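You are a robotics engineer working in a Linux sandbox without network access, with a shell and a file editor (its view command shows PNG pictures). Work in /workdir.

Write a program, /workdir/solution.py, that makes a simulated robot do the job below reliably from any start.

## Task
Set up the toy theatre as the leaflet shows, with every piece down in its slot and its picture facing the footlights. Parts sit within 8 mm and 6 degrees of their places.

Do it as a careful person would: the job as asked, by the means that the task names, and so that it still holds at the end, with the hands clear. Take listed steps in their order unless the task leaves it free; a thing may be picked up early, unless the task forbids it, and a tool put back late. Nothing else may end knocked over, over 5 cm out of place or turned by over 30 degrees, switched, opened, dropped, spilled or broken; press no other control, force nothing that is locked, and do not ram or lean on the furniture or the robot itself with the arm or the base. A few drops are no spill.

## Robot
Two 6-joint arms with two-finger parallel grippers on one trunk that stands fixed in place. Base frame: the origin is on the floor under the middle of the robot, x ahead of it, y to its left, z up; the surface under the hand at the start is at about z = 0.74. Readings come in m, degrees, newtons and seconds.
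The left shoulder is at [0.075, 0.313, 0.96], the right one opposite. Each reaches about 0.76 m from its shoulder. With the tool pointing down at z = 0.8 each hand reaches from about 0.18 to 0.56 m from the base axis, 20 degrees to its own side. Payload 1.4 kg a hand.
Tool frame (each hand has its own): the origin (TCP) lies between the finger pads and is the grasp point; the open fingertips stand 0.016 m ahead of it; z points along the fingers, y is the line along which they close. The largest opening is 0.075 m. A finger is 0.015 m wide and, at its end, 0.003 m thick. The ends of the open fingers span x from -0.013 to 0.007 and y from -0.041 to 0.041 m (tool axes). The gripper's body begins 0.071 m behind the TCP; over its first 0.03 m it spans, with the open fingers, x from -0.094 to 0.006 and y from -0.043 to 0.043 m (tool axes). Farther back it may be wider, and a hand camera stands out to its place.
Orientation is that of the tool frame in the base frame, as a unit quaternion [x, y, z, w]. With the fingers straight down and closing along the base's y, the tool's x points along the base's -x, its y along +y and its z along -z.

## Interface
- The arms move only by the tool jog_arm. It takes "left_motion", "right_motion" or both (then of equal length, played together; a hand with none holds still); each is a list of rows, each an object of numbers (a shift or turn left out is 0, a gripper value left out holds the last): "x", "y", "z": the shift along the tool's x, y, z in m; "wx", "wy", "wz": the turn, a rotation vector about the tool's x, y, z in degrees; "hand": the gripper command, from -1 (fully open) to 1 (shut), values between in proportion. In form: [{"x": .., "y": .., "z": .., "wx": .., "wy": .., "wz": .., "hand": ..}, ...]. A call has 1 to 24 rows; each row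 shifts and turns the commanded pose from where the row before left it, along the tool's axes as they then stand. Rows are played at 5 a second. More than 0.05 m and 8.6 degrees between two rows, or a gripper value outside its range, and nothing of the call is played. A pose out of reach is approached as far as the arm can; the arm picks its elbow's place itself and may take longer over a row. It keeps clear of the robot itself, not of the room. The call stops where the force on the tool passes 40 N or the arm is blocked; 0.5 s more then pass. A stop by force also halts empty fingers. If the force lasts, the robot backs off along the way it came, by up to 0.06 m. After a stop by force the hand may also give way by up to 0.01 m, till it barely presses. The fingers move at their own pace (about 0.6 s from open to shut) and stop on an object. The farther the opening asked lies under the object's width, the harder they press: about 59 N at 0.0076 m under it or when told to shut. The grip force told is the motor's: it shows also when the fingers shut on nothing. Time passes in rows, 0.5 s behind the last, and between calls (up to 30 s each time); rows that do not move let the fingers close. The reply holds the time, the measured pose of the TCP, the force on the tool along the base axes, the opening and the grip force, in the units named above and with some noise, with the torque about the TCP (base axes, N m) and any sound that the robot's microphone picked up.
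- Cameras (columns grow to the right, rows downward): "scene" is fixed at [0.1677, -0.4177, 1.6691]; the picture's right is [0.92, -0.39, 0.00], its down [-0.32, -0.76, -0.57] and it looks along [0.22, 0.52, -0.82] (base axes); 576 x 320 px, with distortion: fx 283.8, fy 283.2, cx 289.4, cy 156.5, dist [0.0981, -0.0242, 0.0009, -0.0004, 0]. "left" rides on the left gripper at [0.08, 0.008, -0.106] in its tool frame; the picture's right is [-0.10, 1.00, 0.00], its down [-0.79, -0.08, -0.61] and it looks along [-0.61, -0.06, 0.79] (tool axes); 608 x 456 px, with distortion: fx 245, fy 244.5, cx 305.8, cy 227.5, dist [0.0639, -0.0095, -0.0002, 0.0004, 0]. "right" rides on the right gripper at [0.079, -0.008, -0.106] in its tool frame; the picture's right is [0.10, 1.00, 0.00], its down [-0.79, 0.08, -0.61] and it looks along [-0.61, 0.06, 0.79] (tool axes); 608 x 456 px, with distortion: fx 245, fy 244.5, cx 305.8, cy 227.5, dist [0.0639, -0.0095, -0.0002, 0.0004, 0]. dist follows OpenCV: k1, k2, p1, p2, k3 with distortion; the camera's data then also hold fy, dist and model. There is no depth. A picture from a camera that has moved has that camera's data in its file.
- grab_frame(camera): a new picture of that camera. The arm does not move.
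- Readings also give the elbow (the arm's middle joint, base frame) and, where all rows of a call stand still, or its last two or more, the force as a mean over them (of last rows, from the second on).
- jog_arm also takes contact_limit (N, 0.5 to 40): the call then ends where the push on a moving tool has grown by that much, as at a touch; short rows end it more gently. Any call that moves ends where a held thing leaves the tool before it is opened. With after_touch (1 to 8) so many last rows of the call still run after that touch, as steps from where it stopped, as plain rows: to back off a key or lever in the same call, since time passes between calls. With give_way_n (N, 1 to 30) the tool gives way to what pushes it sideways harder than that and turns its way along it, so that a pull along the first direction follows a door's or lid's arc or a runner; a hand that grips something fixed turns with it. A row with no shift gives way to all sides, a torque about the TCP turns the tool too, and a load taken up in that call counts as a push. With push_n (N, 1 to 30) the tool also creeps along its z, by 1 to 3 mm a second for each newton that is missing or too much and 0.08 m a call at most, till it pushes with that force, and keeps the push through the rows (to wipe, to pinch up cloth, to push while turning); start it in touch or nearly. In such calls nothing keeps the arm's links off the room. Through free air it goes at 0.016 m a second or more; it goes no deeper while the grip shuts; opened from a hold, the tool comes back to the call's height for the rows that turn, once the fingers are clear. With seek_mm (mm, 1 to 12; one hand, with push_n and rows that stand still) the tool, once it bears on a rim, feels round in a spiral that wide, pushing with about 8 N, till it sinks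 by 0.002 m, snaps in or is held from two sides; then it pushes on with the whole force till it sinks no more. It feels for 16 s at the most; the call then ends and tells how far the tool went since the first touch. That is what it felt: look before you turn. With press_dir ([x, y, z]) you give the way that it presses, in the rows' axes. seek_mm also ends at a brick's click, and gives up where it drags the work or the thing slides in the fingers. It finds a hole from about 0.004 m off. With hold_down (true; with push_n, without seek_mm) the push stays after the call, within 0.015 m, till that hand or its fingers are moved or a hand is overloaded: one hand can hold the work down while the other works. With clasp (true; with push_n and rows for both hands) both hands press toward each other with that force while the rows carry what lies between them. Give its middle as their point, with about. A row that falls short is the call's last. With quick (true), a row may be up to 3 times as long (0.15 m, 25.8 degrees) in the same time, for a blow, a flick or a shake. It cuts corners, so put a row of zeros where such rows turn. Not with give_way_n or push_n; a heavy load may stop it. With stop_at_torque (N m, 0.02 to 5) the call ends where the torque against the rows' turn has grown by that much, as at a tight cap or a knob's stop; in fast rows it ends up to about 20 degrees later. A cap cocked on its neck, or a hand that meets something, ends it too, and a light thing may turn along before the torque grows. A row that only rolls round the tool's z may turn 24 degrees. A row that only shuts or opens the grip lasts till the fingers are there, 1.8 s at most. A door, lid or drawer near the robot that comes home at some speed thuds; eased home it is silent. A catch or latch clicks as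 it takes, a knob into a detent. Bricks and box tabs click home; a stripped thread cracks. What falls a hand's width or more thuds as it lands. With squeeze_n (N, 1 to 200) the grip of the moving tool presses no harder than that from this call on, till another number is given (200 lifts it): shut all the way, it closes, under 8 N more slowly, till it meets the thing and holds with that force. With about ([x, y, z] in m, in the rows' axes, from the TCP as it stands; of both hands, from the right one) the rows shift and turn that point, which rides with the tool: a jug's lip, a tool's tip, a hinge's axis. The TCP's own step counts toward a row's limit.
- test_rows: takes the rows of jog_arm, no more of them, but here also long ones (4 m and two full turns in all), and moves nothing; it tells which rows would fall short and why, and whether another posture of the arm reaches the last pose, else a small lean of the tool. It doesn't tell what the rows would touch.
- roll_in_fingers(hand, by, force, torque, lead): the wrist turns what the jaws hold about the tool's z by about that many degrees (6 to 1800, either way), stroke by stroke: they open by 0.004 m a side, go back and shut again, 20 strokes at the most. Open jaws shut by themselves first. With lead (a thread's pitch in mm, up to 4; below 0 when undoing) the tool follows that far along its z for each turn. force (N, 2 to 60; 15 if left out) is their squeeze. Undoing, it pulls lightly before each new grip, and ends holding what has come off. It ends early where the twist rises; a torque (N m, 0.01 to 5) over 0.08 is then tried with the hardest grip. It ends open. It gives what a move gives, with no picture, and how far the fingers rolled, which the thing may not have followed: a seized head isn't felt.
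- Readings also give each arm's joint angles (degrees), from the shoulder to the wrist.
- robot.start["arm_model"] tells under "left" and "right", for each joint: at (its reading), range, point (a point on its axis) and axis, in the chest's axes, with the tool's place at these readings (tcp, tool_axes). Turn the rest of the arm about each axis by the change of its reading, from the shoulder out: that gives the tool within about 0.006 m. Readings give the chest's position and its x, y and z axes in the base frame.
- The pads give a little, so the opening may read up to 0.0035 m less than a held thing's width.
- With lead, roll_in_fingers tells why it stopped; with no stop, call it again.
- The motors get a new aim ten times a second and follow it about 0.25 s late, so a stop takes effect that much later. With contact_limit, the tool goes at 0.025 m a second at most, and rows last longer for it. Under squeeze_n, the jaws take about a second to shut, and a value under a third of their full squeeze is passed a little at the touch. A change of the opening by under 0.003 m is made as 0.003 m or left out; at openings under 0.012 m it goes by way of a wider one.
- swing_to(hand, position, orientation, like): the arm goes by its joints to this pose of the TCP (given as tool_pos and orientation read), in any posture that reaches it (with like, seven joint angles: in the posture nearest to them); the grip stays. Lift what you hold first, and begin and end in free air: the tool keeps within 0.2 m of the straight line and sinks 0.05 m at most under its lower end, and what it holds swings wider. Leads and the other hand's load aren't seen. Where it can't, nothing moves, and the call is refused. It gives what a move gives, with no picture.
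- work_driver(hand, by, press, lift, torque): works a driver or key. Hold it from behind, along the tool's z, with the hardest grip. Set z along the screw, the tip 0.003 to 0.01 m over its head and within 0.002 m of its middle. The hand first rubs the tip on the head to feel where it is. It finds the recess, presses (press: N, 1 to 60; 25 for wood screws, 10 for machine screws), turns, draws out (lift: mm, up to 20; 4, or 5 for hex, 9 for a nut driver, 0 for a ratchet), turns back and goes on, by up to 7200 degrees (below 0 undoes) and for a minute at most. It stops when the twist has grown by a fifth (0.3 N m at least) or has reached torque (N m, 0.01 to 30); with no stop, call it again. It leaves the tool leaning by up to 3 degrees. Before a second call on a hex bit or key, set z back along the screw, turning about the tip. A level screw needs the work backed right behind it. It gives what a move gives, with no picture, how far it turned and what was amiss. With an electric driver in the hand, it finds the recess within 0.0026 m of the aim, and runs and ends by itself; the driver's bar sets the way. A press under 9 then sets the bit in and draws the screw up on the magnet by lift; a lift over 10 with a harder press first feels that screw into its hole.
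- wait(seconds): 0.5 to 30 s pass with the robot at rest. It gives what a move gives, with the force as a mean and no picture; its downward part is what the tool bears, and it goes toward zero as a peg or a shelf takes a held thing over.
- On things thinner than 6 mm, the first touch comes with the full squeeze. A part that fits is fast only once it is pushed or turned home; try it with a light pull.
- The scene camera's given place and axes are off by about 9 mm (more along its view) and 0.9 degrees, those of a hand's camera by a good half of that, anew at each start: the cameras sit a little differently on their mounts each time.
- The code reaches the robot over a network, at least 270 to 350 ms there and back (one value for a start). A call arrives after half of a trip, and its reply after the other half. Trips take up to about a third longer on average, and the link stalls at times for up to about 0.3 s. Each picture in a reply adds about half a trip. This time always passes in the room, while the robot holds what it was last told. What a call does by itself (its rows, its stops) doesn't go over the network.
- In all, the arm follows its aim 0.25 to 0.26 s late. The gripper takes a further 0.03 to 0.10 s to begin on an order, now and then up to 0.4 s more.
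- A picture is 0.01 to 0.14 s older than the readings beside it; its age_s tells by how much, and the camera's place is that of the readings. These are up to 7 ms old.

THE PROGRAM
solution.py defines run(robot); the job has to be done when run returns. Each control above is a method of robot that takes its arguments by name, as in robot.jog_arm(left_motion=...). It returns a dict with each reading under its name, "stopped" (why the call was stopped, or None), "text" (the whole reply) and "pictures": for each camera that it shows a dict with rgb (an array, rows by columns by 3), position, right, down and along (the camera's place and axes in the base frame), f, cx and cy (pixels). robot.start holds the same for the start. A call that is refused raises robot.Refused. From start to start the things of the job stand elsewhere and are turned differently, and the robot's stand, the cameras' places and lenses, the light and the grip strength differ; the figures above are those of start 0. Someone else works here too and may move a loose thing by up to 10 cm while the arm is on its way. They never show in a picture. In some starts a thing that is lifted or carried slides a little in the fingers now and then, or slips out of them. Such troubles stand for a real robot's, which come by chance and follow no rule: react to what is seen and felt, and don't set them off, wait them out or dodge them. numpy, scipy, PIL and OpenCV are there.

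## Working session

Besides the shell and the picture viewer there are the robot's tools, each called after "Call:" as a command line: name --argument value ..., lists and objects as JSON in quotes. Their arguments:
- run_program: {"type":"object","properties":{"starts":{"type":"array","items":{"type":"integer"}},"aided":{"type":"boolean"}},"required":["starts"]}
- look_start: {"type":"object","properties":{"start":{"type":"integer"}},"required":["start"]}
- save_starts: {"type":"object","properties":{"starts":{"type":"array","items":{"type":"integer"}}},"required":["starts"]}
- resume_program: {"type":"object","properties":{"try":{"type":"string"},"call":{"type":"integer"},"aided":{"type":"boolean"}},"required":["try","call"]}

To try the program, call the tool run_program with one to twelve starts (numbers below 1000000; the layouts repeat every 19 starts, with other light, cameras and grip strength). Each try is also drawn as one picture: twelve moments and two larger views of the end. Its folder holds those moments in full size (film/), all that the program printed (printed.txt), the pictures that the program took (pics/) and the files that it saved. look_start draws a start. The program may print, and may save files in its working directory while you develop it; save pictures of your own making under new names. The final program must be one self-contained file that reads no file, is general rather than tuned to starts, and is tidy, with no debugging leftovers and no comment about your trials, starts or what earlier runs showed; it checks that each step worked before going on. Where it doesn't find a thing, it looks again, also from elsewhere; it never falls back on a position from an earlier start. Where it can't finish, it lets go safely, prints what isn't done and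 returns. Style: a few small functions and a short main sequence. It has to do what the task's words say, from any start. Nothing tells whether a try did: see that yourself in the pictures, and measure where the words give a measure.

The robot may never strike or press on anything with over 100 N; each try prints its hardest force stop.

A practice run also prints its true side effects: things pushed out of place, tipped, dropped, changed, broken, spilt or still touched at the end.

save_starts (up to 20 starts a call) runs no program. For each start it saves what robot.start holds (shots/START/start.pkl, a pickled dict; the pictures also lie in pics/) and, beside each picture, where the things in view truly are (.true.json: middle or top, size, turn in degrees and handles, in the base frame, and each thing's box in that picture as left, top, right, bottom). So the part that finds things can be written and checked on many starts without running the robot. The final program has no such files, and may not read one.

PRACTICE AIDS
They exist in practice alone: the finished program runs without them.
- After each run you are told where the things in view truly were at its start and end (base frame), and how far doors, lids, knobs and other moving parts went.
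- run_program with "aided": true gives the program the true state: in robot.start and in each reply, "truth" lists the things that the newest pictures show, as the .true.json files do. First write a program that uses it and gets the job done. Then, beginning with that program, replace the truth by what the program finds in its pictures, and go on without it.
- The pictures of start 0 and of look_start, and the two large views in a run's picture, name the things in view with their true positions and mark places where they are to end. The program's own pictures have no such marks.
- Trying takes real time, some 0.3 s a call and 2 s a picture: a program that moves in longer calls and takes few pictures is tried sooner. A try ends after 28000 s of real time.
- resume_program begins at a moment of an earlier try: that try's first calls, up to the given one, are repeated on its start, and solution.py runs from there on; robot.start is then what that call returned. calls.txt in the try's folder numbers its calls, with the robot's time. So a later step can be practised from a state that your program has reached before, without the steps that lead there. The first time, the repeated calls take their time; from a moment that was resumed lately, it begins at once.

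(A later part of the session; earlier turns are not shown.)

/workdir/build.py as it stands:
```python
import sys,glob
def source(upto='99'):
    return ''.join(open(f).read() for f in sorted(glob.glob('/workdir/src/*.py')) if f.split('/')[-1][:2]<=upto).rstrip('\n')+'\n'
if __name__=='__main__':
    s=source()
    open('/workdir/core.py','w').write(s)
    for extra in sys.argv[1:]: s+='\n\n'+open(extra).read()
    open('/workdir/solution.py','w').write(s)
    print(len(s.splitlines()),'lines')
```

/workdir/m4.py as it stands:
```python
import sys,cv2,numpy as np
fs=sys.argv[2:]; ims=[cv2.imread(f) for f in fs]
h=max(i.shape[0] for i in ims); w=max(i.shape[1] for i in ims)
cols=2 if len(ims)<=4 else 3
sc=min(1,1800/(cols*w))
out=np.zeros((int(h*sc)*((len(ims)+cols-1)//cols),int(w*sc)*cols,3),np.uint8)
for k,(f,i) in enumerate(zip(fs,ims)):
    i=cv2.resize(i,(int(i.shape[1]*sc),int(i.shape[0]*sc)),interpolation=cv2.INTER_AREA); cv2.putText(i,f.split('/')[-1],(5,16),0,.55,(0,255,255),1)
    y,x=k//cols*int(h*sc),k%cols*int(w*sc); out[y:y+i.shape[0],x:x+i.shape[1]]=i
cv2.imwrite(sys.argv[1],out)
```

```bash
cd /workdir && cat src/70_looking.py src/85_finding.py
```

```text
# ---------------------------------------------------------------- looking

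IN_SLOT = spread([0.5, 0.3, 0.3], [0.8, 0.3, 0.4])
LEVEL = spread(0.3, 0.05)
LIKELY = {'stage': (0.43, 0.05, np.arange(0, 360, 20)), 'left holder': (0.42, 0.39, np.arange(-130, -49, 20)),
          'right holder': (0.42, -0.3, np.arange(-130, -49, 20)), 'leaflet': (0.66, 0.03, [-105, -90, -75])}
NUDGES = sliding(0, 0), sliding(8, 4)
SLIPS = [spread([shift, 0, shift], [0, turn, 0]) for shift, turn in ((0.7, 0.8), (4, 6), (8, 18))]
BULB_HEIGHTS = {TABLE_Z: LAMP.PEG + LAMP.BULB, **{TABLE_Z - BOARDS[name].back: LAMP.BULB for name in ('stage', *HOLDERS)}}
BARE = UNPAINTED + [INK['oak_side'], INK['hole']]


def calibrate_mount(arm, view):
    """Finds where a hand's camera sits from where it sees the open fingers."""
    outlines = finger_outlines(arm.gap)
    lines = along_lines(np.vstack([x[:-1] for x in outlines]), np.vstack([x[1:] for x in outlines]), 0.7 * MM)
    fingers = SimpleNamespace(shape=SimpleNamespace(edges=lambda eye: lines), parent=arm.link, pose=arm.link.pose, twists=arm.link.twists)
    fit = best_fit(view, [fingers], count=3, kind=FingerEdges)
    if fit and fit.share > 0.5:
        arm.scene.accept(fit.error, fit.covariance)
    return bool(fit and fit.share > 0.5)


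def put_loose(scene, name, pose):
    """Puts a thing at a pose of its own. A holder that is new comes with its pieces."""
    new = name not in scene.things
    thing = scene.place(name, SHAPES[name], None, pose, LEVEL)
    for piece_name, piece in CUTOUTS.items():
        if new and piece.stock[0] == name:
            scene.place(piece_name, piece.shape, thing, standing(*piece.stock[1:]), IN_SLOT)
    return thing


def search(view, name, poses, deviation, least, tries=5000):
    """Searches a view for a loose thing around each of some poses. Keeps the result only if it is convincing.

    The deviation is in the base's axes, but for a cutout in its own.
    """
    scene = view.frame.scene
    before, best = scene.state(), None
    for pose in poses:
        thing = put_loose(scene, name, pose)
        thing.doubt(deviation, pose @ rigid(thing.shape.middle) if name in CUTOUTS else rigid(carried(pose, thing.shape.middle)))
        fit = best_fit(view, scene.with_riders(thing), tries, count=2)
        if fit and (best is None or fit.merit > best[0].merit):
            best = fit, pose
    found = best is not None and best[0].share > (0.78 if name in CUTOUTS else 0.68) and best[0].merit > least
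    if found:
        put_loose(scene, name, best[1])
        view.accept(best[0])
    else:
        scene.restore(before)
    return found


def search_board(view, name):
    """Searches for a board around where it was last seen, or where such boards stand."""
    board = view.frame.scene.things.get(name)
    if board:
        (x, y, _), right = board.pose()[:3, 3], board.pose()[:3, 0]
        turns = np.arctan2(right[1], right[0]) / DEG + np.arange(-30, 31, 15)
    else:
        x, y, turns = LIKELY[name]
    return search(view, name, [board_pose(name, x, y, turn * DEG) for turn in turns], sliding(65, 7), 22 if name == 'leaflet' else 36)


def ground_level(scene, points):
    """The height of the table, or of the board, under each point."""
    level = np.full(points.shape[:-1], TABLE_Z)
    for board in (scene.things[name] for name in ('stage', *HOLDERS) if name in scene.things):
        over = (np.abs(carried(inverse(board.pose()), points)[..., :2]) < board.shape.high[:2]).all(-1)
        level[over] = TABLE_Z - board.shape.back
    return level


def on_level(eye, rays, z):
    return eye + rays * ((z - eye[2]) / np.minimum(rays[..., 2], -1e-6))[..., None]


def over_ground(scene, points, height):
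    return np.c_[points[:, :2], ground_level(scene, points) + height]


def pale_blobs(view):
    """Pale blobs where bare wood should show. For each radius in pixels: their spots, contrasts and the depths of that wood."""
    pale = view.tones @ np.float32([0.25, -1, -0.35])
    for radius in (2.2, 3.2, 4.7, 7, 10):
        core = cv2.GaussianBlur(pale, (0, 0), 0.4 * radius)
        blob = core - cv2.GaussianBlur(pale, (0, 0), 1.5 * radius)
        spots = np.argwhere((blob > 0.06) & (blob == cv2.dilate(blob, np.ones((5, 5)))) & (view.clear > 0))[:, ::-1].astype(float)
        if len(spots):
            around = spots[:, None] + 2.1 * radius * RING
            contrast = pick(core, spots)[:, 0] - np.percentile(pick(core, around), 75, axis=1)
            depth, inks = view.frame.scene.cast(view.frame.pose()[:3, 3], view.rays(np.concatenate([spots[:, None], around], 1)))
            bare = np.isin(inks, BARE).reshape(len(spots), -1)
            good = bare[:, 0] & (bare.mean(1) > 0.6) & view.shows(around).all(1) & (contrast > 0.13)
            yield radius, spots[good], contrast[good], depth.reshape(bare.shape)[good, 0]


def bulbs(view):
    """What may be bulbs in a view, the plainest first: their contrast, and their place if the footlight stands upright."""
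    camera, found = view.frame.pose(), []
    for (radius, spots, contrast, behind), (level, height) in product(pale_blobs(view), BULB_HEIGHTS.items()):
        places = on_level(camera[:3, 3], view.rays(spots), level + height)
        depth = carried(inverse(camera), places)[:, 2].clip(0.01)
        size = view.focal[0] * LAMP.BULB_RADIUS / depth / radius
        good = (size > 0.7) & (size < 1.55) & (depth < behind) & (ground_level(view.frame.scene, places) >= level)
        found += zip(contrast[good], places[good])
    return sorted(found, key=lambda pair: -pair[0])


def search_lamp(view, name, places):
    """Fits a footlight, standing or lying, to one of the bulbs that a view shows."""
    eye, poses = view.frame.pose()[:3, 3], []
    for place in places:
        level = min(BULB_HEIGHTS, key=lambda level: abs(level + BULB_HEIGHTS[level] - place[2]))
        lying = on_level(eye, place - eye, level + LAMP.RADIUS)
        poses += [rigid(place, (np.pi / 2, 0, 0))] + [rigid(lying, (0, 0, turn * DEG)) for turn in range(0, 360, 20)]
    return search(view, name, [pose @ rigid((0, -LAMP.BULB, 0)) for pose in poses], sliding(3, 8), 7.5, 400)


def viewpoint(space, points, facings, distance):
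    """How well a hand's camera can see the points, from one of the ways they face, and the free posture from which it does."""
    def worth(cameras):
        offsets = points - cameras[:, None, :3, 3]
        local = offsets @ cameras[:, :3, :3]
        flat = local[..., :2] / np.maximum(local[..., 2:], 0.001)
        inside = np.clip(8 * np.minimum(0.95 - np.abs(flat[..., 0]), 0.33 - np.abs(flat[..., 1] + 0.5)), 0, 1)
        square = (np.clip(-unit(offsets) @ unit(facings).T, 0, 0.75) / 0.75 * norm(facings)).max(-1)
        return inside * square * np.minimum(distance / norm(offsets), 1), offsets

    arm, facings, count = space.arm, np.atleast_2d(facings), 30000
    back = unit(facings[RNG.integers(len(facings), size=count)] + 0.7 * RNG.standard_normal((count, 3)) + 0.4 * UP)
    aims = points.mean(0) + (points[RNG.integers(len(points), size=count)] - points.mean(0)) * RNG.uniform(size=(count, 1))
    right = unit(np.cross(back, RNG.standard_normal((count, 3))))
    cameras = np.tile(np.eye(4), (count, 1, 1))
    cameras[:, :3] = np.stack([right, np.cross(right, back), -back, aims + back * distance * RNG.uniform(0.9, 2, (count, 1))], -1)
    postures = np.vstack([arm.q, arm.reach(cameras @ rigid(turn=(-27 * DEG, 0, 0)) @ inverse(arm.camera.local))])
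    postures = postures[arm.room(postures) > 6 * DEG][:2500]
    worths, offsets = worth(arm.pose(postures) @ arm.camera.local)
    effort = 1 - 0.12 * norm((postures - arm.q) * LEVERS)
    ranked = np.argsort(-worths.mean(1) * effort)[:1500]
    free = (space.clearance(postures[ranked]) > 1.2 * MARGIN) & (space.balls(postures[ranked])[0][..., 2].min(1) > TABLE_Z + 0.07)
    best = 0, arm.q
    for i in ranked[free]:
        if worths[i].mean() * effort[i] <= best[0]:
            break
        eye, rays = points[0] - offsets[i, 0], offsets[i]
        seen = worths[i] * (arm.scene.cast(eye, rays)[0] > 0.93) * ~behind_balls(eye, rays, *space.screen)
        best = max(best, (seen.mean() * effort[i], postures[i]), key=lambda option: option[0])
    return best


def behind_balls(eye, rays, centres, radii):
    along = np.clip(rays @ (centres - eye).T / (rays * rays).sum(1)[:, None], 0, 1)
    return (norm(eye + along[..., None] * rays[:, None] - centres) < radii).any(1)


class Workshop:
    """The robot, and all that is known of its surroundings."""

    def __init__(self, robot):
        self.robot, self.scene = robot, Scene()
        self.things, self.table = self.scene.things, self.scene.table
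        self.lost, self.homes, self.last_places = set(BOARDS), {}, {}
        self.bulbs, self.visited, self.seen = [], [], np.zeros(len(Table.GRID))
        self.arms = {side: Arm(robot, self.scene, side) for side in SIDES}
        self.mast = Frame(self.scene, None, np.eye(4), np.zeros(6))
        self.overhead = Frame(self.scene, self.mast, np.eye(4), spread([5, 5, 10], 0.6))

    def other(self, arm):
        return next(other for other in self.arms.values() if other is not arm)

    def holding(self, thing):
        return next((arm for arm in self.arms.values() if arm.load is thing), None)

    def watcher(self, arm):
        """The arm whose camera measures this arm's load: a cutout is seen edge on from the hand that holds it."""
        return arm if arm.load.shape is LAMP else self.other(arm)

    def view(self, camera, picture=None):
        picture = picture or self.robot.grab_frame(camera=camera)['pictures'][camera]
        arm = self.arms.get(camera)
        if arm:
            arm.link.went_to(joint_angles(camera, camera_pose(picture) @ inverse(camera_mount(camera))))
            view = View(picture, arm.camera)
            arm.calibrated = arm.calibrated or (arm.load is None and calibrate_mount(arm, view))
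            view.cover_fingers(arm.gap)
        else:
            self.mast.local = camera_pose(picture)
            view = View(picture, self.overhead)
        for other in self.arms.values():
            if other is not arm:
                view.cover(*other.balls())
        return view

    def look(self, camera, picture=None):
        """Takes a picture and learns from it. The view that is returned tells how well each thing matched."""
        view = self.view(camera, picture)
        free = [thing for thing in self.things.values() if thing.parent is None]
        weights = [Edges(view, self.scene.with_riders(thing)).weights.sum() for thing in free]
        for weight, thing in sorted(zip(weights, free), key=lambda pair: (pair[1].name == 'leaflet', -pair[0])):
            if thing.name == 'leaflet':
                thing.doubt(spread(2, 0.4))
            if weight > 10 and thing.name not in self.lost:
                self.match_loose(view, thing, weight)
        for name in BOARDS:
            if name in self.lost and search_board(view, name):
                self.found(self.things[name])
        for arm in self.arms.values():
            if arm.load and (camera in (self.watcher(arm).side, self.other(arm).side) or camera == arm.side and arm.gap > 0.01):
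                self.match_load(view, arm)
        self.table.learn(view)
        if any(name not in self.things for name in LAMPS):
            self.bulbs += bulbs(view)
        if any(name not in self.things for name in (*LAMPS, *CUTOUTS)):
            self.seen += view.in_sight(over_ground(self.scene, Table.GRID, 0.012), 0.5)
        return view

    def match_loose(self, view, thing, weight):
        """A board that should be in plain sight and isn't, though no fallen cutout can be hiding it, has been moved."""
        fit = best_match(view, thing, rigid(thing.pose()[:3, 3]), NUDGES[:1 + (weight > 20)], 0.7)
        if fit:
            view.judge(fit, 0.6)
            if thing.name in BOARDS and weight > 70 and fit.share < 0.45 and all(name in self.things for name in CUTOUTS):
                self.lost.add(thing.name)

    def match_load(self, view, arm):
        fit = best_match(view, arm.load, arm.pose(), SLIPS, 0.8)
        if fit and fit.edges.weights.sum() > (6 if arm.load.shape is LAMP else 25):
            view.judge(fit, 0.55)

    def unseen(self):
        """The free spots of the table's grid that no picture has shown closely enough to find a thing there."""
        spots = over_ground(self.scene, Table.GRID, 0.012)
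        taken = np.any([thing.shape.distance(carried(inverse(thing.pose()), spots)) < 0.012 for thing in self.things.values()], 0)
        return np.flatnonzero(self.table.within_reach() & (self.seen < 1) & ~taken)

    def found(self, board):
        """A board's home is where it stood before the robot slid it, unless someone else has put it elsewhere since."""
        self.lost.remove(board.name)
        if board.name in self.homes and norm(board.pose()[:3, 3] - self.homes[board.name][:3, 3]) > 0.06:
            del self.homes[board.name]

    def lose(self, thing):
        if thing.name in BOARDS:
            self.lost.add(thing.name)
        else:
            del self.things[thing.name]
            self.last_places[thing.name] = place = carried(thing.pose(), thing.shape.middle)
            self.bulbs, self.visited, self.seen[:] = [(0.4, over_ground(self.scene, place[None], LAMP.BULB)[0])], [], 0

    def go(self, arm, q):
        """Takes an arm to a posture. The other one, if it is in the way, makes room first."""
        other = self.other(arm)
        if not other.load and gap_between(Space(arm).balls(q[None]), other.balls(link_room=LINK_ROOM)) < 1.2 * MARGIN:
            self.rest(other, q)
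        try:
            travel(arm, other, q)
        except NoWay:
            if other.load:
                raise
            self.rest(other, q)
            travel(arm, other, q)

    def rest(self, arm, others_goal=None, swings=(25, 45, 5, -20)):
        """Parks an arm high up on its own side."""
        other = self.other(arm)
        space = Space(arm, other, also=others_goal)
        options = np.array([[SIDES[arm.side] * swing, lift, 100, 70, 0, 0] for lift in (-12, -25) for swing in swings]) * DEG
        travel(arm, other, options[np.argmax(np.minimum(space.clearance(options), 1.5 * MARGIN))])

    def free_arms(self):
        return [arm for arm in self.arms.values() if arm.load is None]

    def watch(self, arms, points, facings, distance, others_goal=None):
        """Takes the hand that can see some points best to where it does, and looks."""
        options = [(*viewpoint(Space(arm, self.other(arm), also=others_goal), points, facings, distance), arm) for arm in arms]
        _, q, arm = max(options, key=lambda option: option[0])
        if np.abs(q - arm.q).max() > DEG:
            travel(arm, self.other(arm), q)
        return self.look(arm.side)


# ---------------------------------------------------------------- finding things

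AROUND = unit(np.array([(np.cos(turn), np.sin(turn), 1.1) for turn in np.arange(6) * np.pi / 3]))


class Swung(Trouble):
    """A load isn't where the hand should hold it."""


def survey(shop):
    """Looks over the table with both hands. The turns of the wrists also show how the arms stand off their readings."""
    for arm in shop.arms.values():
        for swing, roll in SIDES[arm.side] * np.array([(-45, -60), (-10, -80), (15, 30)]):
            shop.go(arm, np.array([swing, -8, 95, 80, 0, roll]) * DEG)
            shop.look(arm.side)
        shop.rest(arm)


def find_boards(shop):
    """Makes sure that it is known where the stage and the holders stand."""
    for attempt in range(3):
        if shop.lost - {'leaflet'}:
            shop.look('scene')
        for name in sorted(shop.lost - {'leaflet'}):
            if name in shop.lost:
                last = shop.things[name].pose()[:2, 3] if name in shop.things else LIKELY[name][:2]
                shop.watch(shop.free_arms(), np.r_[last, 0.8] + RNG.uniform(-0.15, 0.15, (20, 3)) * [1, 1, 0], AROUND[3 - attempt], 0.35)
    if shop.lost - {'leaflet'}:
        raise Trouble(f'not found: {", ".join(shop.lost)}')


def explore(shop, name):
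    """Looks at spots that no picture has shown, first around a lost thing's last place. Those that stay hidden are given up in time."""
    if not len(shop.unseen()):
        shop.seen[:], shop.visited = 0, shop.visited[::2]
    spots = shop.unseen()
    away = norm(Table.GRID[spots] - shop.last_places[name]) if name in shop.last_places else 0
    spots = spots[np.argsort(away + RNG.uniform(0, 0.15, len(spots)))[:40]]
    shop.seen[spots] += 0.4
    return shop.watch(shop.free_arms(), over_ground(shop.scene, Table.GRID[spots], 0.012), AROUND, 0.35)


def find_lamp(shop, part):
    """Takes a close look at whatever may be a bulb, and then at the parts of the table that no picture has shown."""
    def promise(contrast, place):
        return contrast * 0.6 ** sum(norm(place[:2] - other[:2]) < 0.035 for other in shop.visited)

    def is_new(place):
        return all(norm(place[:2] - shop.things[name].pose()[:2, 3]) > 0.035 for name in LAMPS if name in shop.things)

    for _ in range(20):
        options = [(promise(contrast, place), place) for contrast, place in shop.bulbs if is_new(place)]
        worth, place = max(options, key=lambda option: option[0], default=(0, None))
        if worth > (0.25 if len(shop.unseen()) >= 10 else 0.15):
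            view = shop.watch(shop.free_arms(), place + np.array([[0, 0, 0], [0, 0, -0.015]]), RNG.permutation(AROUND)[:3], 0.17)
            places = [place] + [bulb for _, bulb in bulbs(view) if norm(bulb - place) < 0.06][:4]
            shop.visited.append(place)
        else:
            view = explore(shop, part.name)
            places = [bulb for _, bulb in bulbs(view) if is_new(bulb)][:3]
        if search_lamp(view, part.name, places):
            return
    raise Trouble(f'the {part.name} was not found')


def find_cutout(shop, part):
    """Looks for a lost cutout in the slots close by, then wherever the clues so far put it, and else at what hasn't been seen yet."""
    def look_at(pose):
        shop.visited.append(carried(pose, part.shape.middle))
        facings = unit(np.array([pose[:3, 2], -pose[:3, 2]]) + 0.8 * AROUND[2 * len(clues) % 5])
        return shop.watch(shop.free_arms(), carried(pose, part.outline), facings, 0.2 + 0.3 * norm(part.shape.high))

    slots = [board.pose() @ place for board, place in free_slots(shop, part)]
    slots = [pose for pose in slots if norm(carried(pose, part.shape.middle) - shop.last_places[part.name]) < 0.11]
    clues, poses, scores = [Clues(shop.look('scene'))], np.array(slots + [rigid(shop.last_places[part.name])]), [len(slots)]
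    for _ in range(12):
        view = look_at(poses[0]) if scores[0] > 0.25 else explore(shop, part.name)
        clues.append(Clues(view))
        poses, scores = likely_poses(shop, part, clues, poses)
        sides = [poses[0], poses[0] @ rigid(turn=(0, np.pi, 0))] if scores[0] > 0.55 else []
        if search(view, part.name, sides + slots, spread([5, 5, 3], 3), 15):
            return settle(shop.things[part.name])
    raise Trouble(f'the {part.name} was not found')


def examine(shop, arm, part, pose, others_goal=None):
    """Looks closely at a part that is, or will be, at a pose; at its picture if that can be seen."""
    normal = pose[:3, 2]
    facings = unit(AROUND - 0.4 * UP) if part.is_lamp else np.array([normal, -0.6 * normal])
    return shop.watch([arm], carried(pose, part.outline), facings, 0.15 + 0.3 * norm(part.shape.high), others_goal)


def confirm(shop, view, thing):
    """A thing that a view should show, and doesn't, counts as lost. A board that is out of the view is checked from above."""
    root = thing.parent if isinstance(thing.parent, Frame) else thing
    if shop.holding(root):
        if view.shares.get(root, 1) < 0.55:
            raise Swung(f'the {root.name} is not seen in the hand')
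    elif (shop.look('scene') if root.name in BOARDS and root not in view.shares else view).shares.get(root, root.name not in BOARDS) < 0.6:
        shop.lose(root)
        raise Trouble(f'the {root.name} is not seen where it was')
```

```bash
cd /workdir && python3 build.py && (timeout 400 python3 oracle.py 3 6 2>&1 | tail -5) && python3 build.py && python3 -m pyflakes solution.py 2>&1 | head; grep -n "open(\|pickle\|truth\|imwrite\|np.save\|np.load" solution.py; md5sum solution.py; rm -rf tmp/src_027 && cp -r src tmp/src_027
```

```text
2444 lines
== 3 [] 487: S S H H R R R R | The theatre is set up.
== 6 [] 407: S H R R | The theatre is set up.
2444 lines
python3.13: No module named pyflakes
fb6be25ec1e6655a2c9fe3bd66e494d8  solution.py
```

Call:
run_program --starts '[70,71,72,73,74,75,76,77]'

```text
start 70: the program ran to its end; ended at 933 s after 385 calls; force stops 0; side effects: none; picture: runs/027_start70/film.png
truly, at the start (base frame, m): theatre stage middle [0.347, -0.036, 0.764], turned -89.0 degrees; blue wave cutout middle [0.285, 0.284, 0.786], turned -97.0 degrees; ship cutout middle [0.349, -0.308, 0.81], turned -79.0 degrees; teal wave cutout middle [0.373, -0.434, 0.775], turned -79.0 degrees; lighthouse cutout middle [0.432, -0.423, 0.829], turned -79.0 degrees; castle cutout middle [0.352, 0.336, 0.826], turned -97.0 degrees; tree cutout middle [0.337, 0.217, 0.834], turned -97.0 degrees; cliff cutout middle [0.409, -0.305, 0.832], turned -79.0 degrees; sky backdrop middle [0.404, 0.269, 0.841], turned -97.0 degrees; theatre arch middle [0.48, -0.353, 0.858], turned -79.0 degrees; brass footlight middle [0.203, 0.364, 0.76], turned 157.0 degrees; brass footlight middle [0.217, -0.355, 0.76], turned 63.0 degrees; scenery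 holder middle [0.315, 0.28, 0.756], turned -97.0 degrees; scenery holder middle [0.391, -0.37, 0.756], turned -79.0 degrees; leaflet middle [0.651, -0.099, 0.873], turned -92.0 degrees
truly, at the end (base frame, m): theatre stage middle [0.347, -0.036, 0.764], turned -89.0 degrees; blue wave cutout middle [0.407, -0.035, 0.802], turned -89.0 degrees; ship cutout middle [0.373, -0.042, 0.826], turned -89.0 degrees; teal wave cutout middle [0.339, -0.036, 0.791], turned -89.0 degrees; lighthouse cutout middle [0.405, 0.052, 0.845], turned -89.0 degrees; castle cutout middle [0.408, -0.124, 0.842], turned -89.0 degrees; tree cutout middle [0.312, -0.137, 0.85], turned -89.0 degrees; cliff cutout middle [0.308, 0.062, 0.848], turned -89.0 degrees; sky backdrop middle [0.442, -0.035, 0.857], turned -89.0 degrees; theatre arch middle [0.275, -0.037, 0.874], turned -89.0 degrees; brass footlight middle [0.245, 0.021, 0.794], turned -170.0 degrees; brass footlight middle [0.247, -0.099, 0.794], turned 102.0 degrees; scenery holder middle [0.391, -0.37, 0.756], turned -79.0 degrees; scenery holder middle [0.315, 0.28, 0.756], turned -97.0 degrees
cliff: the left arm fell short of its aim
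The theatre is set up.

start 71: the program ran to its end; ended at 1090 s after 436 calls; force stops 0; side effects: none; picture: runs/027_start71/film.png
truly, at the start (base frame, m): theatre stage middle [0.41, 0.065, 0.764], turned 176.0 degrees; blue wave cutout middle [0.479, 0.396, 0.786], turned -100.0 degrees; ship cutout middle [0.405, -0.215, 0.81], turned -82.0 degrees; teal wave cutout middle [0.423, -0.343, 0.775], turned -82.0 degrees; lighthouse cutout middle [0.483, -0.334, 0.829], turned -82.0 degrees; castle cutout middle [0.548, 0.445, 0.826], turned -100.0 degrees; tree cutout middle [0.528, 0.327, 0.834], turned -100.0 degrees; cliff cutout middle [0.466, -0.216, 0.832], turned -82.0 degrees; sky backdrop middle [0.597, 0.376, 0.841], turned -100.0 degrees; theatre arch middle [0.534, -0.266, 0.858], turned -82.0 degrees; brass footlight middle [0.32, 0.291, 0.76], turned -70.0 degrees; brass footlight middle [0.65, -0.228, 0.76], turned 12.0 degrees; scenery holder middle [0.445, -0.279, 0.756], turned -82.0 degrees; scenery holder middle [0.508, 0.391, 0.756], turned -100.0 degrees
truly, at the end (base frame, m): theatre stage middle [0.41, 0.065, 0.764], turned 176.0 degrees; blue wave cutout middle [0.405, 0.006, 0.802], turned 176.0 degrees; ship cutout middle [0.402, 0.04, 0.826], turned 176.0 degrees; teal wave cutout middle [0.411, 0.073, 0.791], turned 176.0 degrees; lighthouse cutout middle [0.493, -0.001, 0.845], turned 176.0 degrees; castle cutout middle [0.317, 0.012, 0.842], turned 176.0 degrees; tree cutout middle [0.313, 0.109, 0.85], turned 176.0 degrees; cliff cutout middle [0.512, 0.094, 0.848], turned 175.0 degrees; sky backdrop middle [0.403, -0.03, 0.857], turned 176.0 degrees; theatre arch middle [0.415, 0.141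, 0.874], turned 176.0 degrees; brass footlight middle [0.358, 0.17, 0.794], turned -174.0 degrees; brass footlight middle [0.478, 0.161, 0.794], turned 106.0 degrees; scenery holder middle [0.476, 0.409, 0.756], turned -100.0 degrees; scenery holder middle [0.416, -0.295, 0.756], turned -70.0 degrees
arch: the right holder is not seen where it was
The theatre is set up.

start 72: the program ran to its end; ended at 875 s after 375 calls; force stops 0; side effects: none; picture: runs/027_start72/film.png
truly, at the start (base frame, m): theatre stage middle [0.409, 0.156, 0.764], turned -93.0 degrees; blue wave cutout middle [0.36, 0.489, 0.786], turned -78.0 degrees; ship cutout middle [0.356, -0.113, 0.81], turned -103.0 degrees; teal wave cutout middle [0.327, -0.239, 0.775], turned -103.0 degrees; lighthouse cutout middle [0.385, -0.252, 0.829], turned -103.0 degrees; castle cutout middle [0.406, 0.561, 0.826], turned -78.0 degrees; tree cutout middle [0.431, 0.443, 0.834], turned -78.0 degrees; cliff cutout middle [0.413, -0.135, 0.832], turned -103.0 degrees; sky backdrop middle [0.477, 0.514, 0.841], turned -78.0 degrees; theatre arch middle [0.457, -0.207, 0.858], turned -103.0 degrees; brass footlight middle [0.235, 0.507, 0.749], turned 108.0 degrees; brass footlight middle [0.585, 0.043, 0.76], turned 34.0 degrees; scenery holder middle [0.37, -0.187, 0.756], turned -103.0 degrees; scenery holder middle [0.389, 0.496, 0.756], turned -78.0 degrees
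truly, at the end (base frame, m): theatre stage middle [0.409, 0.156, 0.764], turned -93.0 degrees; blue wave cutout middle [0.469, 0.152, 0.802], turned -93.0 degrees; ship cutout middle [0.435, 0.149, 0.826], turned -93.0 degrees; teal wave cutout middle [0.401, 0.157, 0.791], turned -93.0 degrees; lighthouse cutout middle [0.473, 0.24, 0.845], turned -93.0 degrees; castle cutout middle [0.464, 0.064, 0.842], turned -93.0 degrees; tree cutout middle [0.368, 0.057, 0.85], turned -93.0 degrees; cliff cutout middle [0.378, 0.257, 0.848], turned -93.0 degrees; sky backdrop middle [0.505, 0.151, 0.857], turned -93.0 degrees; theatre arch middle [0.334, 0.16, 0.874], turned -93.0 degrees; brass footlight middle [0.313, 0.22, 0.794], turned 106.0 degrees; brass footlight middle [0.306, 0.101, 0.794], turned 101.0 degrees; scenery holder middle [0.369, -0.187, 0.756], turned -103.0 degrees; scenery holder middle [0.389, 0.496, 0.756], turned -78.0 degrees
The theatre is set up.

start 73: the program ran to its end; ended at 882 s after 368 calls; force stops 0; side effects: none; picture: runs/027_start73/film.png
truly, at the start (base frame, m): theatre stage middle [0.437, 0.059, 0.764], turned -87.0 degrees; blue wave cutout middle [0.357, 0.379, 0.786], turned -75.0 degrees; ship cutout middle [0.309, -0.236, 0.81], turned -81.0 degrees; teal wave cutout middle [0.33, -0.364, 0.775], turned -81.0 degrees; lighthouse cutout middle [0.39, -0.354, 0.829], turned -81.0 degrees; castle cutout middle [0.399, 0.452, 0.826], turned -75.0 degrees; tree cutout middle [0.431, 0.337, 0.834], turned -75.0 degrees; cliff cutout middle [0.37, -0.235, 0.832], turned -81.0 degrees; sky backdrop middle [0.473, 0.41, 0.841], turned -75.0 degrees; theatre arch middle [0.439, -0.285, 0.858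], turned -81.0 degrees; brass footlight middle [0.336, 0.526, 0.76], turned -162.0 degrees; brass footlight middle [0.52, -0.224, 0.76], turned -34.0 degrees; scenery holder middle [0.386, 0.387, 0.756], turned -75.0 degrees; scenery holder middle [0.35, -0.299, 0.756], turned -81.0 degrees
truly, at the end (base frame, m): theatre stage middle [0.437, 0.059, 0.764], turned -87.0 degrees; blue wave cutout middle [0.497, 0.062, 0.802], turned -87.0 degrees; ship cutout middle [0.463, 0.054, 0.826], turned -87.0 degrees; teal wave cutout middle [0.429, 0.059, 0.791], turned -87.0 degrees; lighthouse cutout middle [0.493, 0.15, 0.845], turned -87.0 degrees; castle cutout middle [0.501, -0.026, 0.842], turned -88.0 degrees; tree cutout middle [0.406, -0.043, 0.85], turned -87.0 degrees; cliff cutout middle [0.396, 0.157, 0.848], turned -87.0 degrees; sky backdrop middle [0.533, 0.064, 0.857], turned -87.0 degrees; theatre arch middle [0.362, 0.056, 0.874], turned -87.0 degrees; brass footlight middle [0.334, 0.115, 0.794], turned -30.0 degrees; scenery holder middle [0.35, -0.299, 0.756], turned -81.0 degrees; scenery holder middle [0.386, 0.387, 0.756], turned -75.0 degrees
The theatre is set up.

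start 74: the program ran to its end; ended at 1129 s after 447 calls; force stops 0; side effects: none; picture: runs/027_start74/film.png
truly, at the start (base frame, m): theatre stage middle [0.475, 0.05, 0.764], turned -90.0 degrees; blue wave cutout middle [0.473, 0.365, 0.786], turned -85.0 degrees; ship cutout middle [0.474, -0.212, 0.81], turned -109.0 degrees; teal wave cutout middle [0.432, -0.334, 0.775], turned -109.0 degrees; lighthouse cutout middle [0.488, -0.354, 0.829], turned -109.0 degrees; castle cutout middle [0.527, 0.43, 0.826], turned -85.0 degrees; tree cutout middle [0.538, 0.311, 0.834], turned -85.0 degrees; cliff cutout middle [0.528, -0.241, 0.832], turned -109.0 degrees; sky backdrop middle [0.592, 0.376, 0.841], turned -85.0 degrees; theatre arch middle [0.565, -0.317, 0.858], turned -109.0 degrees; brass footlight middle [0.292, 0.232, 0.76], turned -174.0 degrees; brass footlight middle [0.324, -0.07, 0.76], turned -168.0 degrees; scenery holder middle [0.503, 0.368, 0.756], turned -85.0 degrees; scenery holder middle [0.48, -0.288, 0.756], turned -109.0 degrees
truly, at the end (base frame, m): theatre stage middle [0.475, 0.05, 0.764], turned -90.0 degrees; blue wave cutout middle [0.535, 0.051, 0.802], turned -90.0 degrees; ship cutout middle [0.501, 0.044, 0.826], turned -90.0 degrees; teal wave cutout middle [0.467, 0.051, 0.791], turned -90.0 degrees; lighthouse cutout middle [0.535, 0.139, 0.845], turned -90.0 degrees; castle cutout middle [0.535, -0.037, 0.842], turned -90.0 degrees; tree cutout middle [0.439, -0.051, 0.85], turned -90.0 degrees; cliff cutout middle [0.439, 0.15, 0.848], turned -90.0 degrees; sky backdrop middle [0.571, 0.049, 0.857], turned -90.0 degrees; theatre arch middle [0.4, 0.051, 0.874], turned -90.0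 degrees; brass footlight middle [0.376, 0.11, 0.794], turned -104.0 degrees; brass footlight middle [0.375, -0.01, 0.794], turned 30.0 degrees; scenery holder middle [0.464, 0.372, 0.756], turned -95.0 degrees
sky: the sky has shifted in the fingers
The theatre is set up.

start 75: the program ran to its end; ended at 1076 s after 428 calls; force stops 0; side effects: none; picture: runs/027_start75/film.png
truly, at the start (base frame, m): theatre stage middle [0.381, 0.094, 0.764], turned -89.0 degrees; blue wave cutout middle [0.303, 0.432, 0.786], turned -91.0 degrees; ship cutout middle [0.404, -0.159, 0.81], turned -79.0 degrees; teal wave cutout middle [0.429, -0.285, 0.775], turned -79.0 degrees; lighthouse cutout middle [0.488, -0.273, 0.829], turned -79.0 degrees; castle cutout middle [0.365, 0.491, 0.826], turned -91.0 degrees; tree cutout middle [0.362, 0.371, 0.834], turned -91.0 degrees; cliff cutout middle [0.464, -0.156, 0.832], turned -79.0 degrees; sky backdrop middle [0.423, 0.429, 0.841], turned -91.0 degrees; theatre arch middle [0.535, -0.203, 0.858], turned -79.0 degrees; brass footlight middle [0.451, 0.299, 0.76], turned -43.0 degrees; brass footlight middle [0.257, -0.087, 0.76], turned 58.0 degrees; scenery holder middle [0.333, 0.431, 0.756], turned -91.0 degrees; scenery holder middle [0.447, -0.221, 0.756], turned -79.0 degrees
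truly, at the end (base frame, m): theatre stage middle [0.381, 0.094, 0.764], turned -89.0 degrees; blue wave cutout middle [0.441, 0.096, 0.802], turned -89.0 degrees; ship cutout middle [0.408, 0.089, 0.826], turned -89.0 degrees; teal wave cutout middle [0.373, 0.094, 0.791], turned -89.0 degrees; lighthouse cutout middle [0.44, 0.183, 0.845], turned -89.0 degrees; castle cutout middle [0.442, 0.008, 0.842], turned -90.0 degrees; tree cutout middle [0.347, -0.007, 0.85], turned -89.0 degrees; cliff cutout middle [0.344, 0.193, 0.848], turned -89.0 degrees; sky backdrop middle [0.477, 0.096, 0.857], turned -89.0 degrees; theatre arch middle [0.309, 0.093, 0.874], turned -89.0 degrees; brass footlight middle [0.282, 0.033, 0.794], turned -173.0 degrees; brass footlight middle [0.281, 0.153, 0.794], turned 119.0 degrees; scenery holder middle [0.333, 0.431, 0.756], turned -91.0 degrees; scenery holder middle [0.416, -0.238, 0.756], turned -66.0 degrees
teal wave: the teal wave has shifted in the fingers
The theatre is set up.

start 76: the program ran to its end; ended at 966 s after 397 calls; force stops 0; side effects: none; picture: runs/027_start76/film.png
truly, at the start (base frame, m): theatre stage middle [0.435, 0.128, 0.764], turned 174.0 degrees; blue wave cutout middle [0.399, 0.505, 0.786], turned -98.0 degrees; ship cutout middle [0.322, -0.114, 0.81], turned -85.0 degrees; teal wave cutout middle [0.332, -0.242, 0.775], turned -85.0 degrees; lighthouse cutout middle [0.392, -0.238, 0.829], turned -85.0 degrees; castle cutout middle [0.466, 0.557, 0.826], turned -98.0 degrees; tree cutout middle [0.45, 0.438, 0.834], turned -98.0 degrees; cliff cutout middle [0.382, -0.118, 0.832], turned -85.0 degrees; sky backdrop middle [0.518, 0.49, 0.841], turned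 -98.0 degrees; theatre arch middle [0.447, -0.173, 0.858], turned -85.0 degrees; brass footlight middle [0.547, 0.3, 0.76], turned 51.0 degrees; brass footlight middle [0.499, -0.06, 0.76], turned -116.0 degrees; scenery holder middle [0.357, -0.18, 0.756], turned -85.0 degrees; scenery holder middle [0.428, 0.501, 0.756], turned -98.0 degrees
truly, at the end (base frame, m): theatre stage middle [0.435, 0.128, 0.764], turned 174.0 degrees; blue wave cutout middle [0.428, 0.069, 0.802], turned 174.0 degrees; ship cutout middle [0.426, 0.103, 0.826], turned 174.0 degrees; teal wave cutout middle [0.435, 0.136, 0.791], turned 174.0 degrees; lighthouse cutout middle [0.517, 0.06, 0.845], turned 174.0 degrees; castle cutout middle [0.341, 0.078, 0.842], turned 174.0 degrees; tree cutout middle [0.339, 0.174, 0.85], turned 174.0 degrees; cliff cutout middle [0.538, 0.154, 0.848], turned 174.0 degrees; sky backdrop middle [0.425, 0.033, 0.857], turned 174.0 degrees; theatre arch middle [0.442, 0.197, 0.874], turned 174.0 degrees; brass footlight middle [0.505, 0.221, 0.794], turned 46.0 degrees; brass footlight middle [0.385, 0.233, 0.794], turned -173.0 degrees; scenery holder middle [0.357, -0.18, 0.756], turned -85.0 degrees; scenery holder middle [0.428, 0.501, 0.756], turned -98.0 degrees
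The theatre is set up.

start 77: the program ran to its end; ended at 1054 s after 456 calls; force stops 0; side effects: none; picture: runs/027_start77/film.png
truly, at the start (base frame, m): theatre stage middle [0.488, 0.144, 0.764], turned -87.0 degrees; blue wave cutout middle [0.439, 0.504, 0.786], turned -113.0 degrees; ship cutout middle [0.359, -0.135, 0.81], turned -82.0 degrees; teal wave cutout middle [0.378, -0.262, 0.775], turned -82.0 degrees; lighthouse cutout middle [0.437, -0.254, 0.829], turned -82.0 degrees; castle cutout middle [0.518, 0.535, 0.826], turned -113.0 degrees; tree cutout middle [0.471, 0.425, 0.834], turned -113.0 degrees; cliff cutout middle [0.42, -0.135, 0.832], turned -82.0 degrees; sky backdrop middle [0.55, 0.457, 0.841], turned -113.0 degrees; theatre arch middle [0.488, -0.186, 0.858], turned -82.0 degrees; brass footlight middle [0.302, 0.157, 0.76], turned 131.0 degrees; brass footlight middle [0.6, -0.244, 0.76], turned -136.0 degrees; scenery holder middle [0.399, -0.199, 0.756], turned -82.0 degrees; scenery holder middle [0.467, 0.492, 0.756], turned -113.0 degrees
truly, at the end (base frame, m): theatre stage middle [0.488, 0.144, 0.764], turned -87.0 degrees; blue wave cutout middle [0.547, 0.148, 0.802], turned -87.0 degrees; ship cutout middle [0.514, 0.139, 0.826], turned -87.0 degrees; teal wave cutout middle [0.48, 0.144, 0.791], turned -87.0 degrees; lighthouse cutout middle [0.543, 0.235, 0.845], turned -87.0 degrees; castle cutout middle [0.552, 0.06, 0.842], turned -87.0 degrees; tree cutout middle [0.457, 0.042, 0.85], turned -87.0 degrees; cliff cutout middle [0.446, 0.243, 0.848], turned -87.0 degrees; sky backdrop middle [0.583, 0.15, 0.857], turned -87.0 degrees; theatre arch middle [0.419, 0.14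, 0.874], turned -87.0 degrees; brass footlight middle [0.384, 0.199, 0.794], turned 65.0 degrees; brass footlight middle [0.391, 0.078, 0.794], turned -103.0 degrees; scenery holder middle [0.398, -0.199, 0.756], turned -82.0 degrees; scenery holder middle [0.467, 0.492, 0.756], turned -113.0 degrees
The theatre is set up.
```

```bash
cd /workdir && for s in 73 74; do ls runs/027_start$s/pics/*.png | tail -3; done; python3 m4.py tmp/m.png $(ls runs/027_start73/pics/*.png | tail -3) $(ls runs/027_start74/film/*.png | tail -1); ls runs/027_start74/film | tr '\n' ' '
```

```text
runs/027_start73/pics/408_left.png
runs/027_start73/pics/410_left.png
runs/027_start73/pics/415_right.png
runs/027_start74/pics/489_left.png
runs/027_start74/pics/491_left.png
runs/027_start74/pics/496_right.png
00_0s.png 01_51s.png 02_80s.png 03_126s.png 04_189s.png 05_263s.png 06_340s.png 07_473s.png 08_681s.png 09_898s.png 10_996s.png 11_1129s.png 
```

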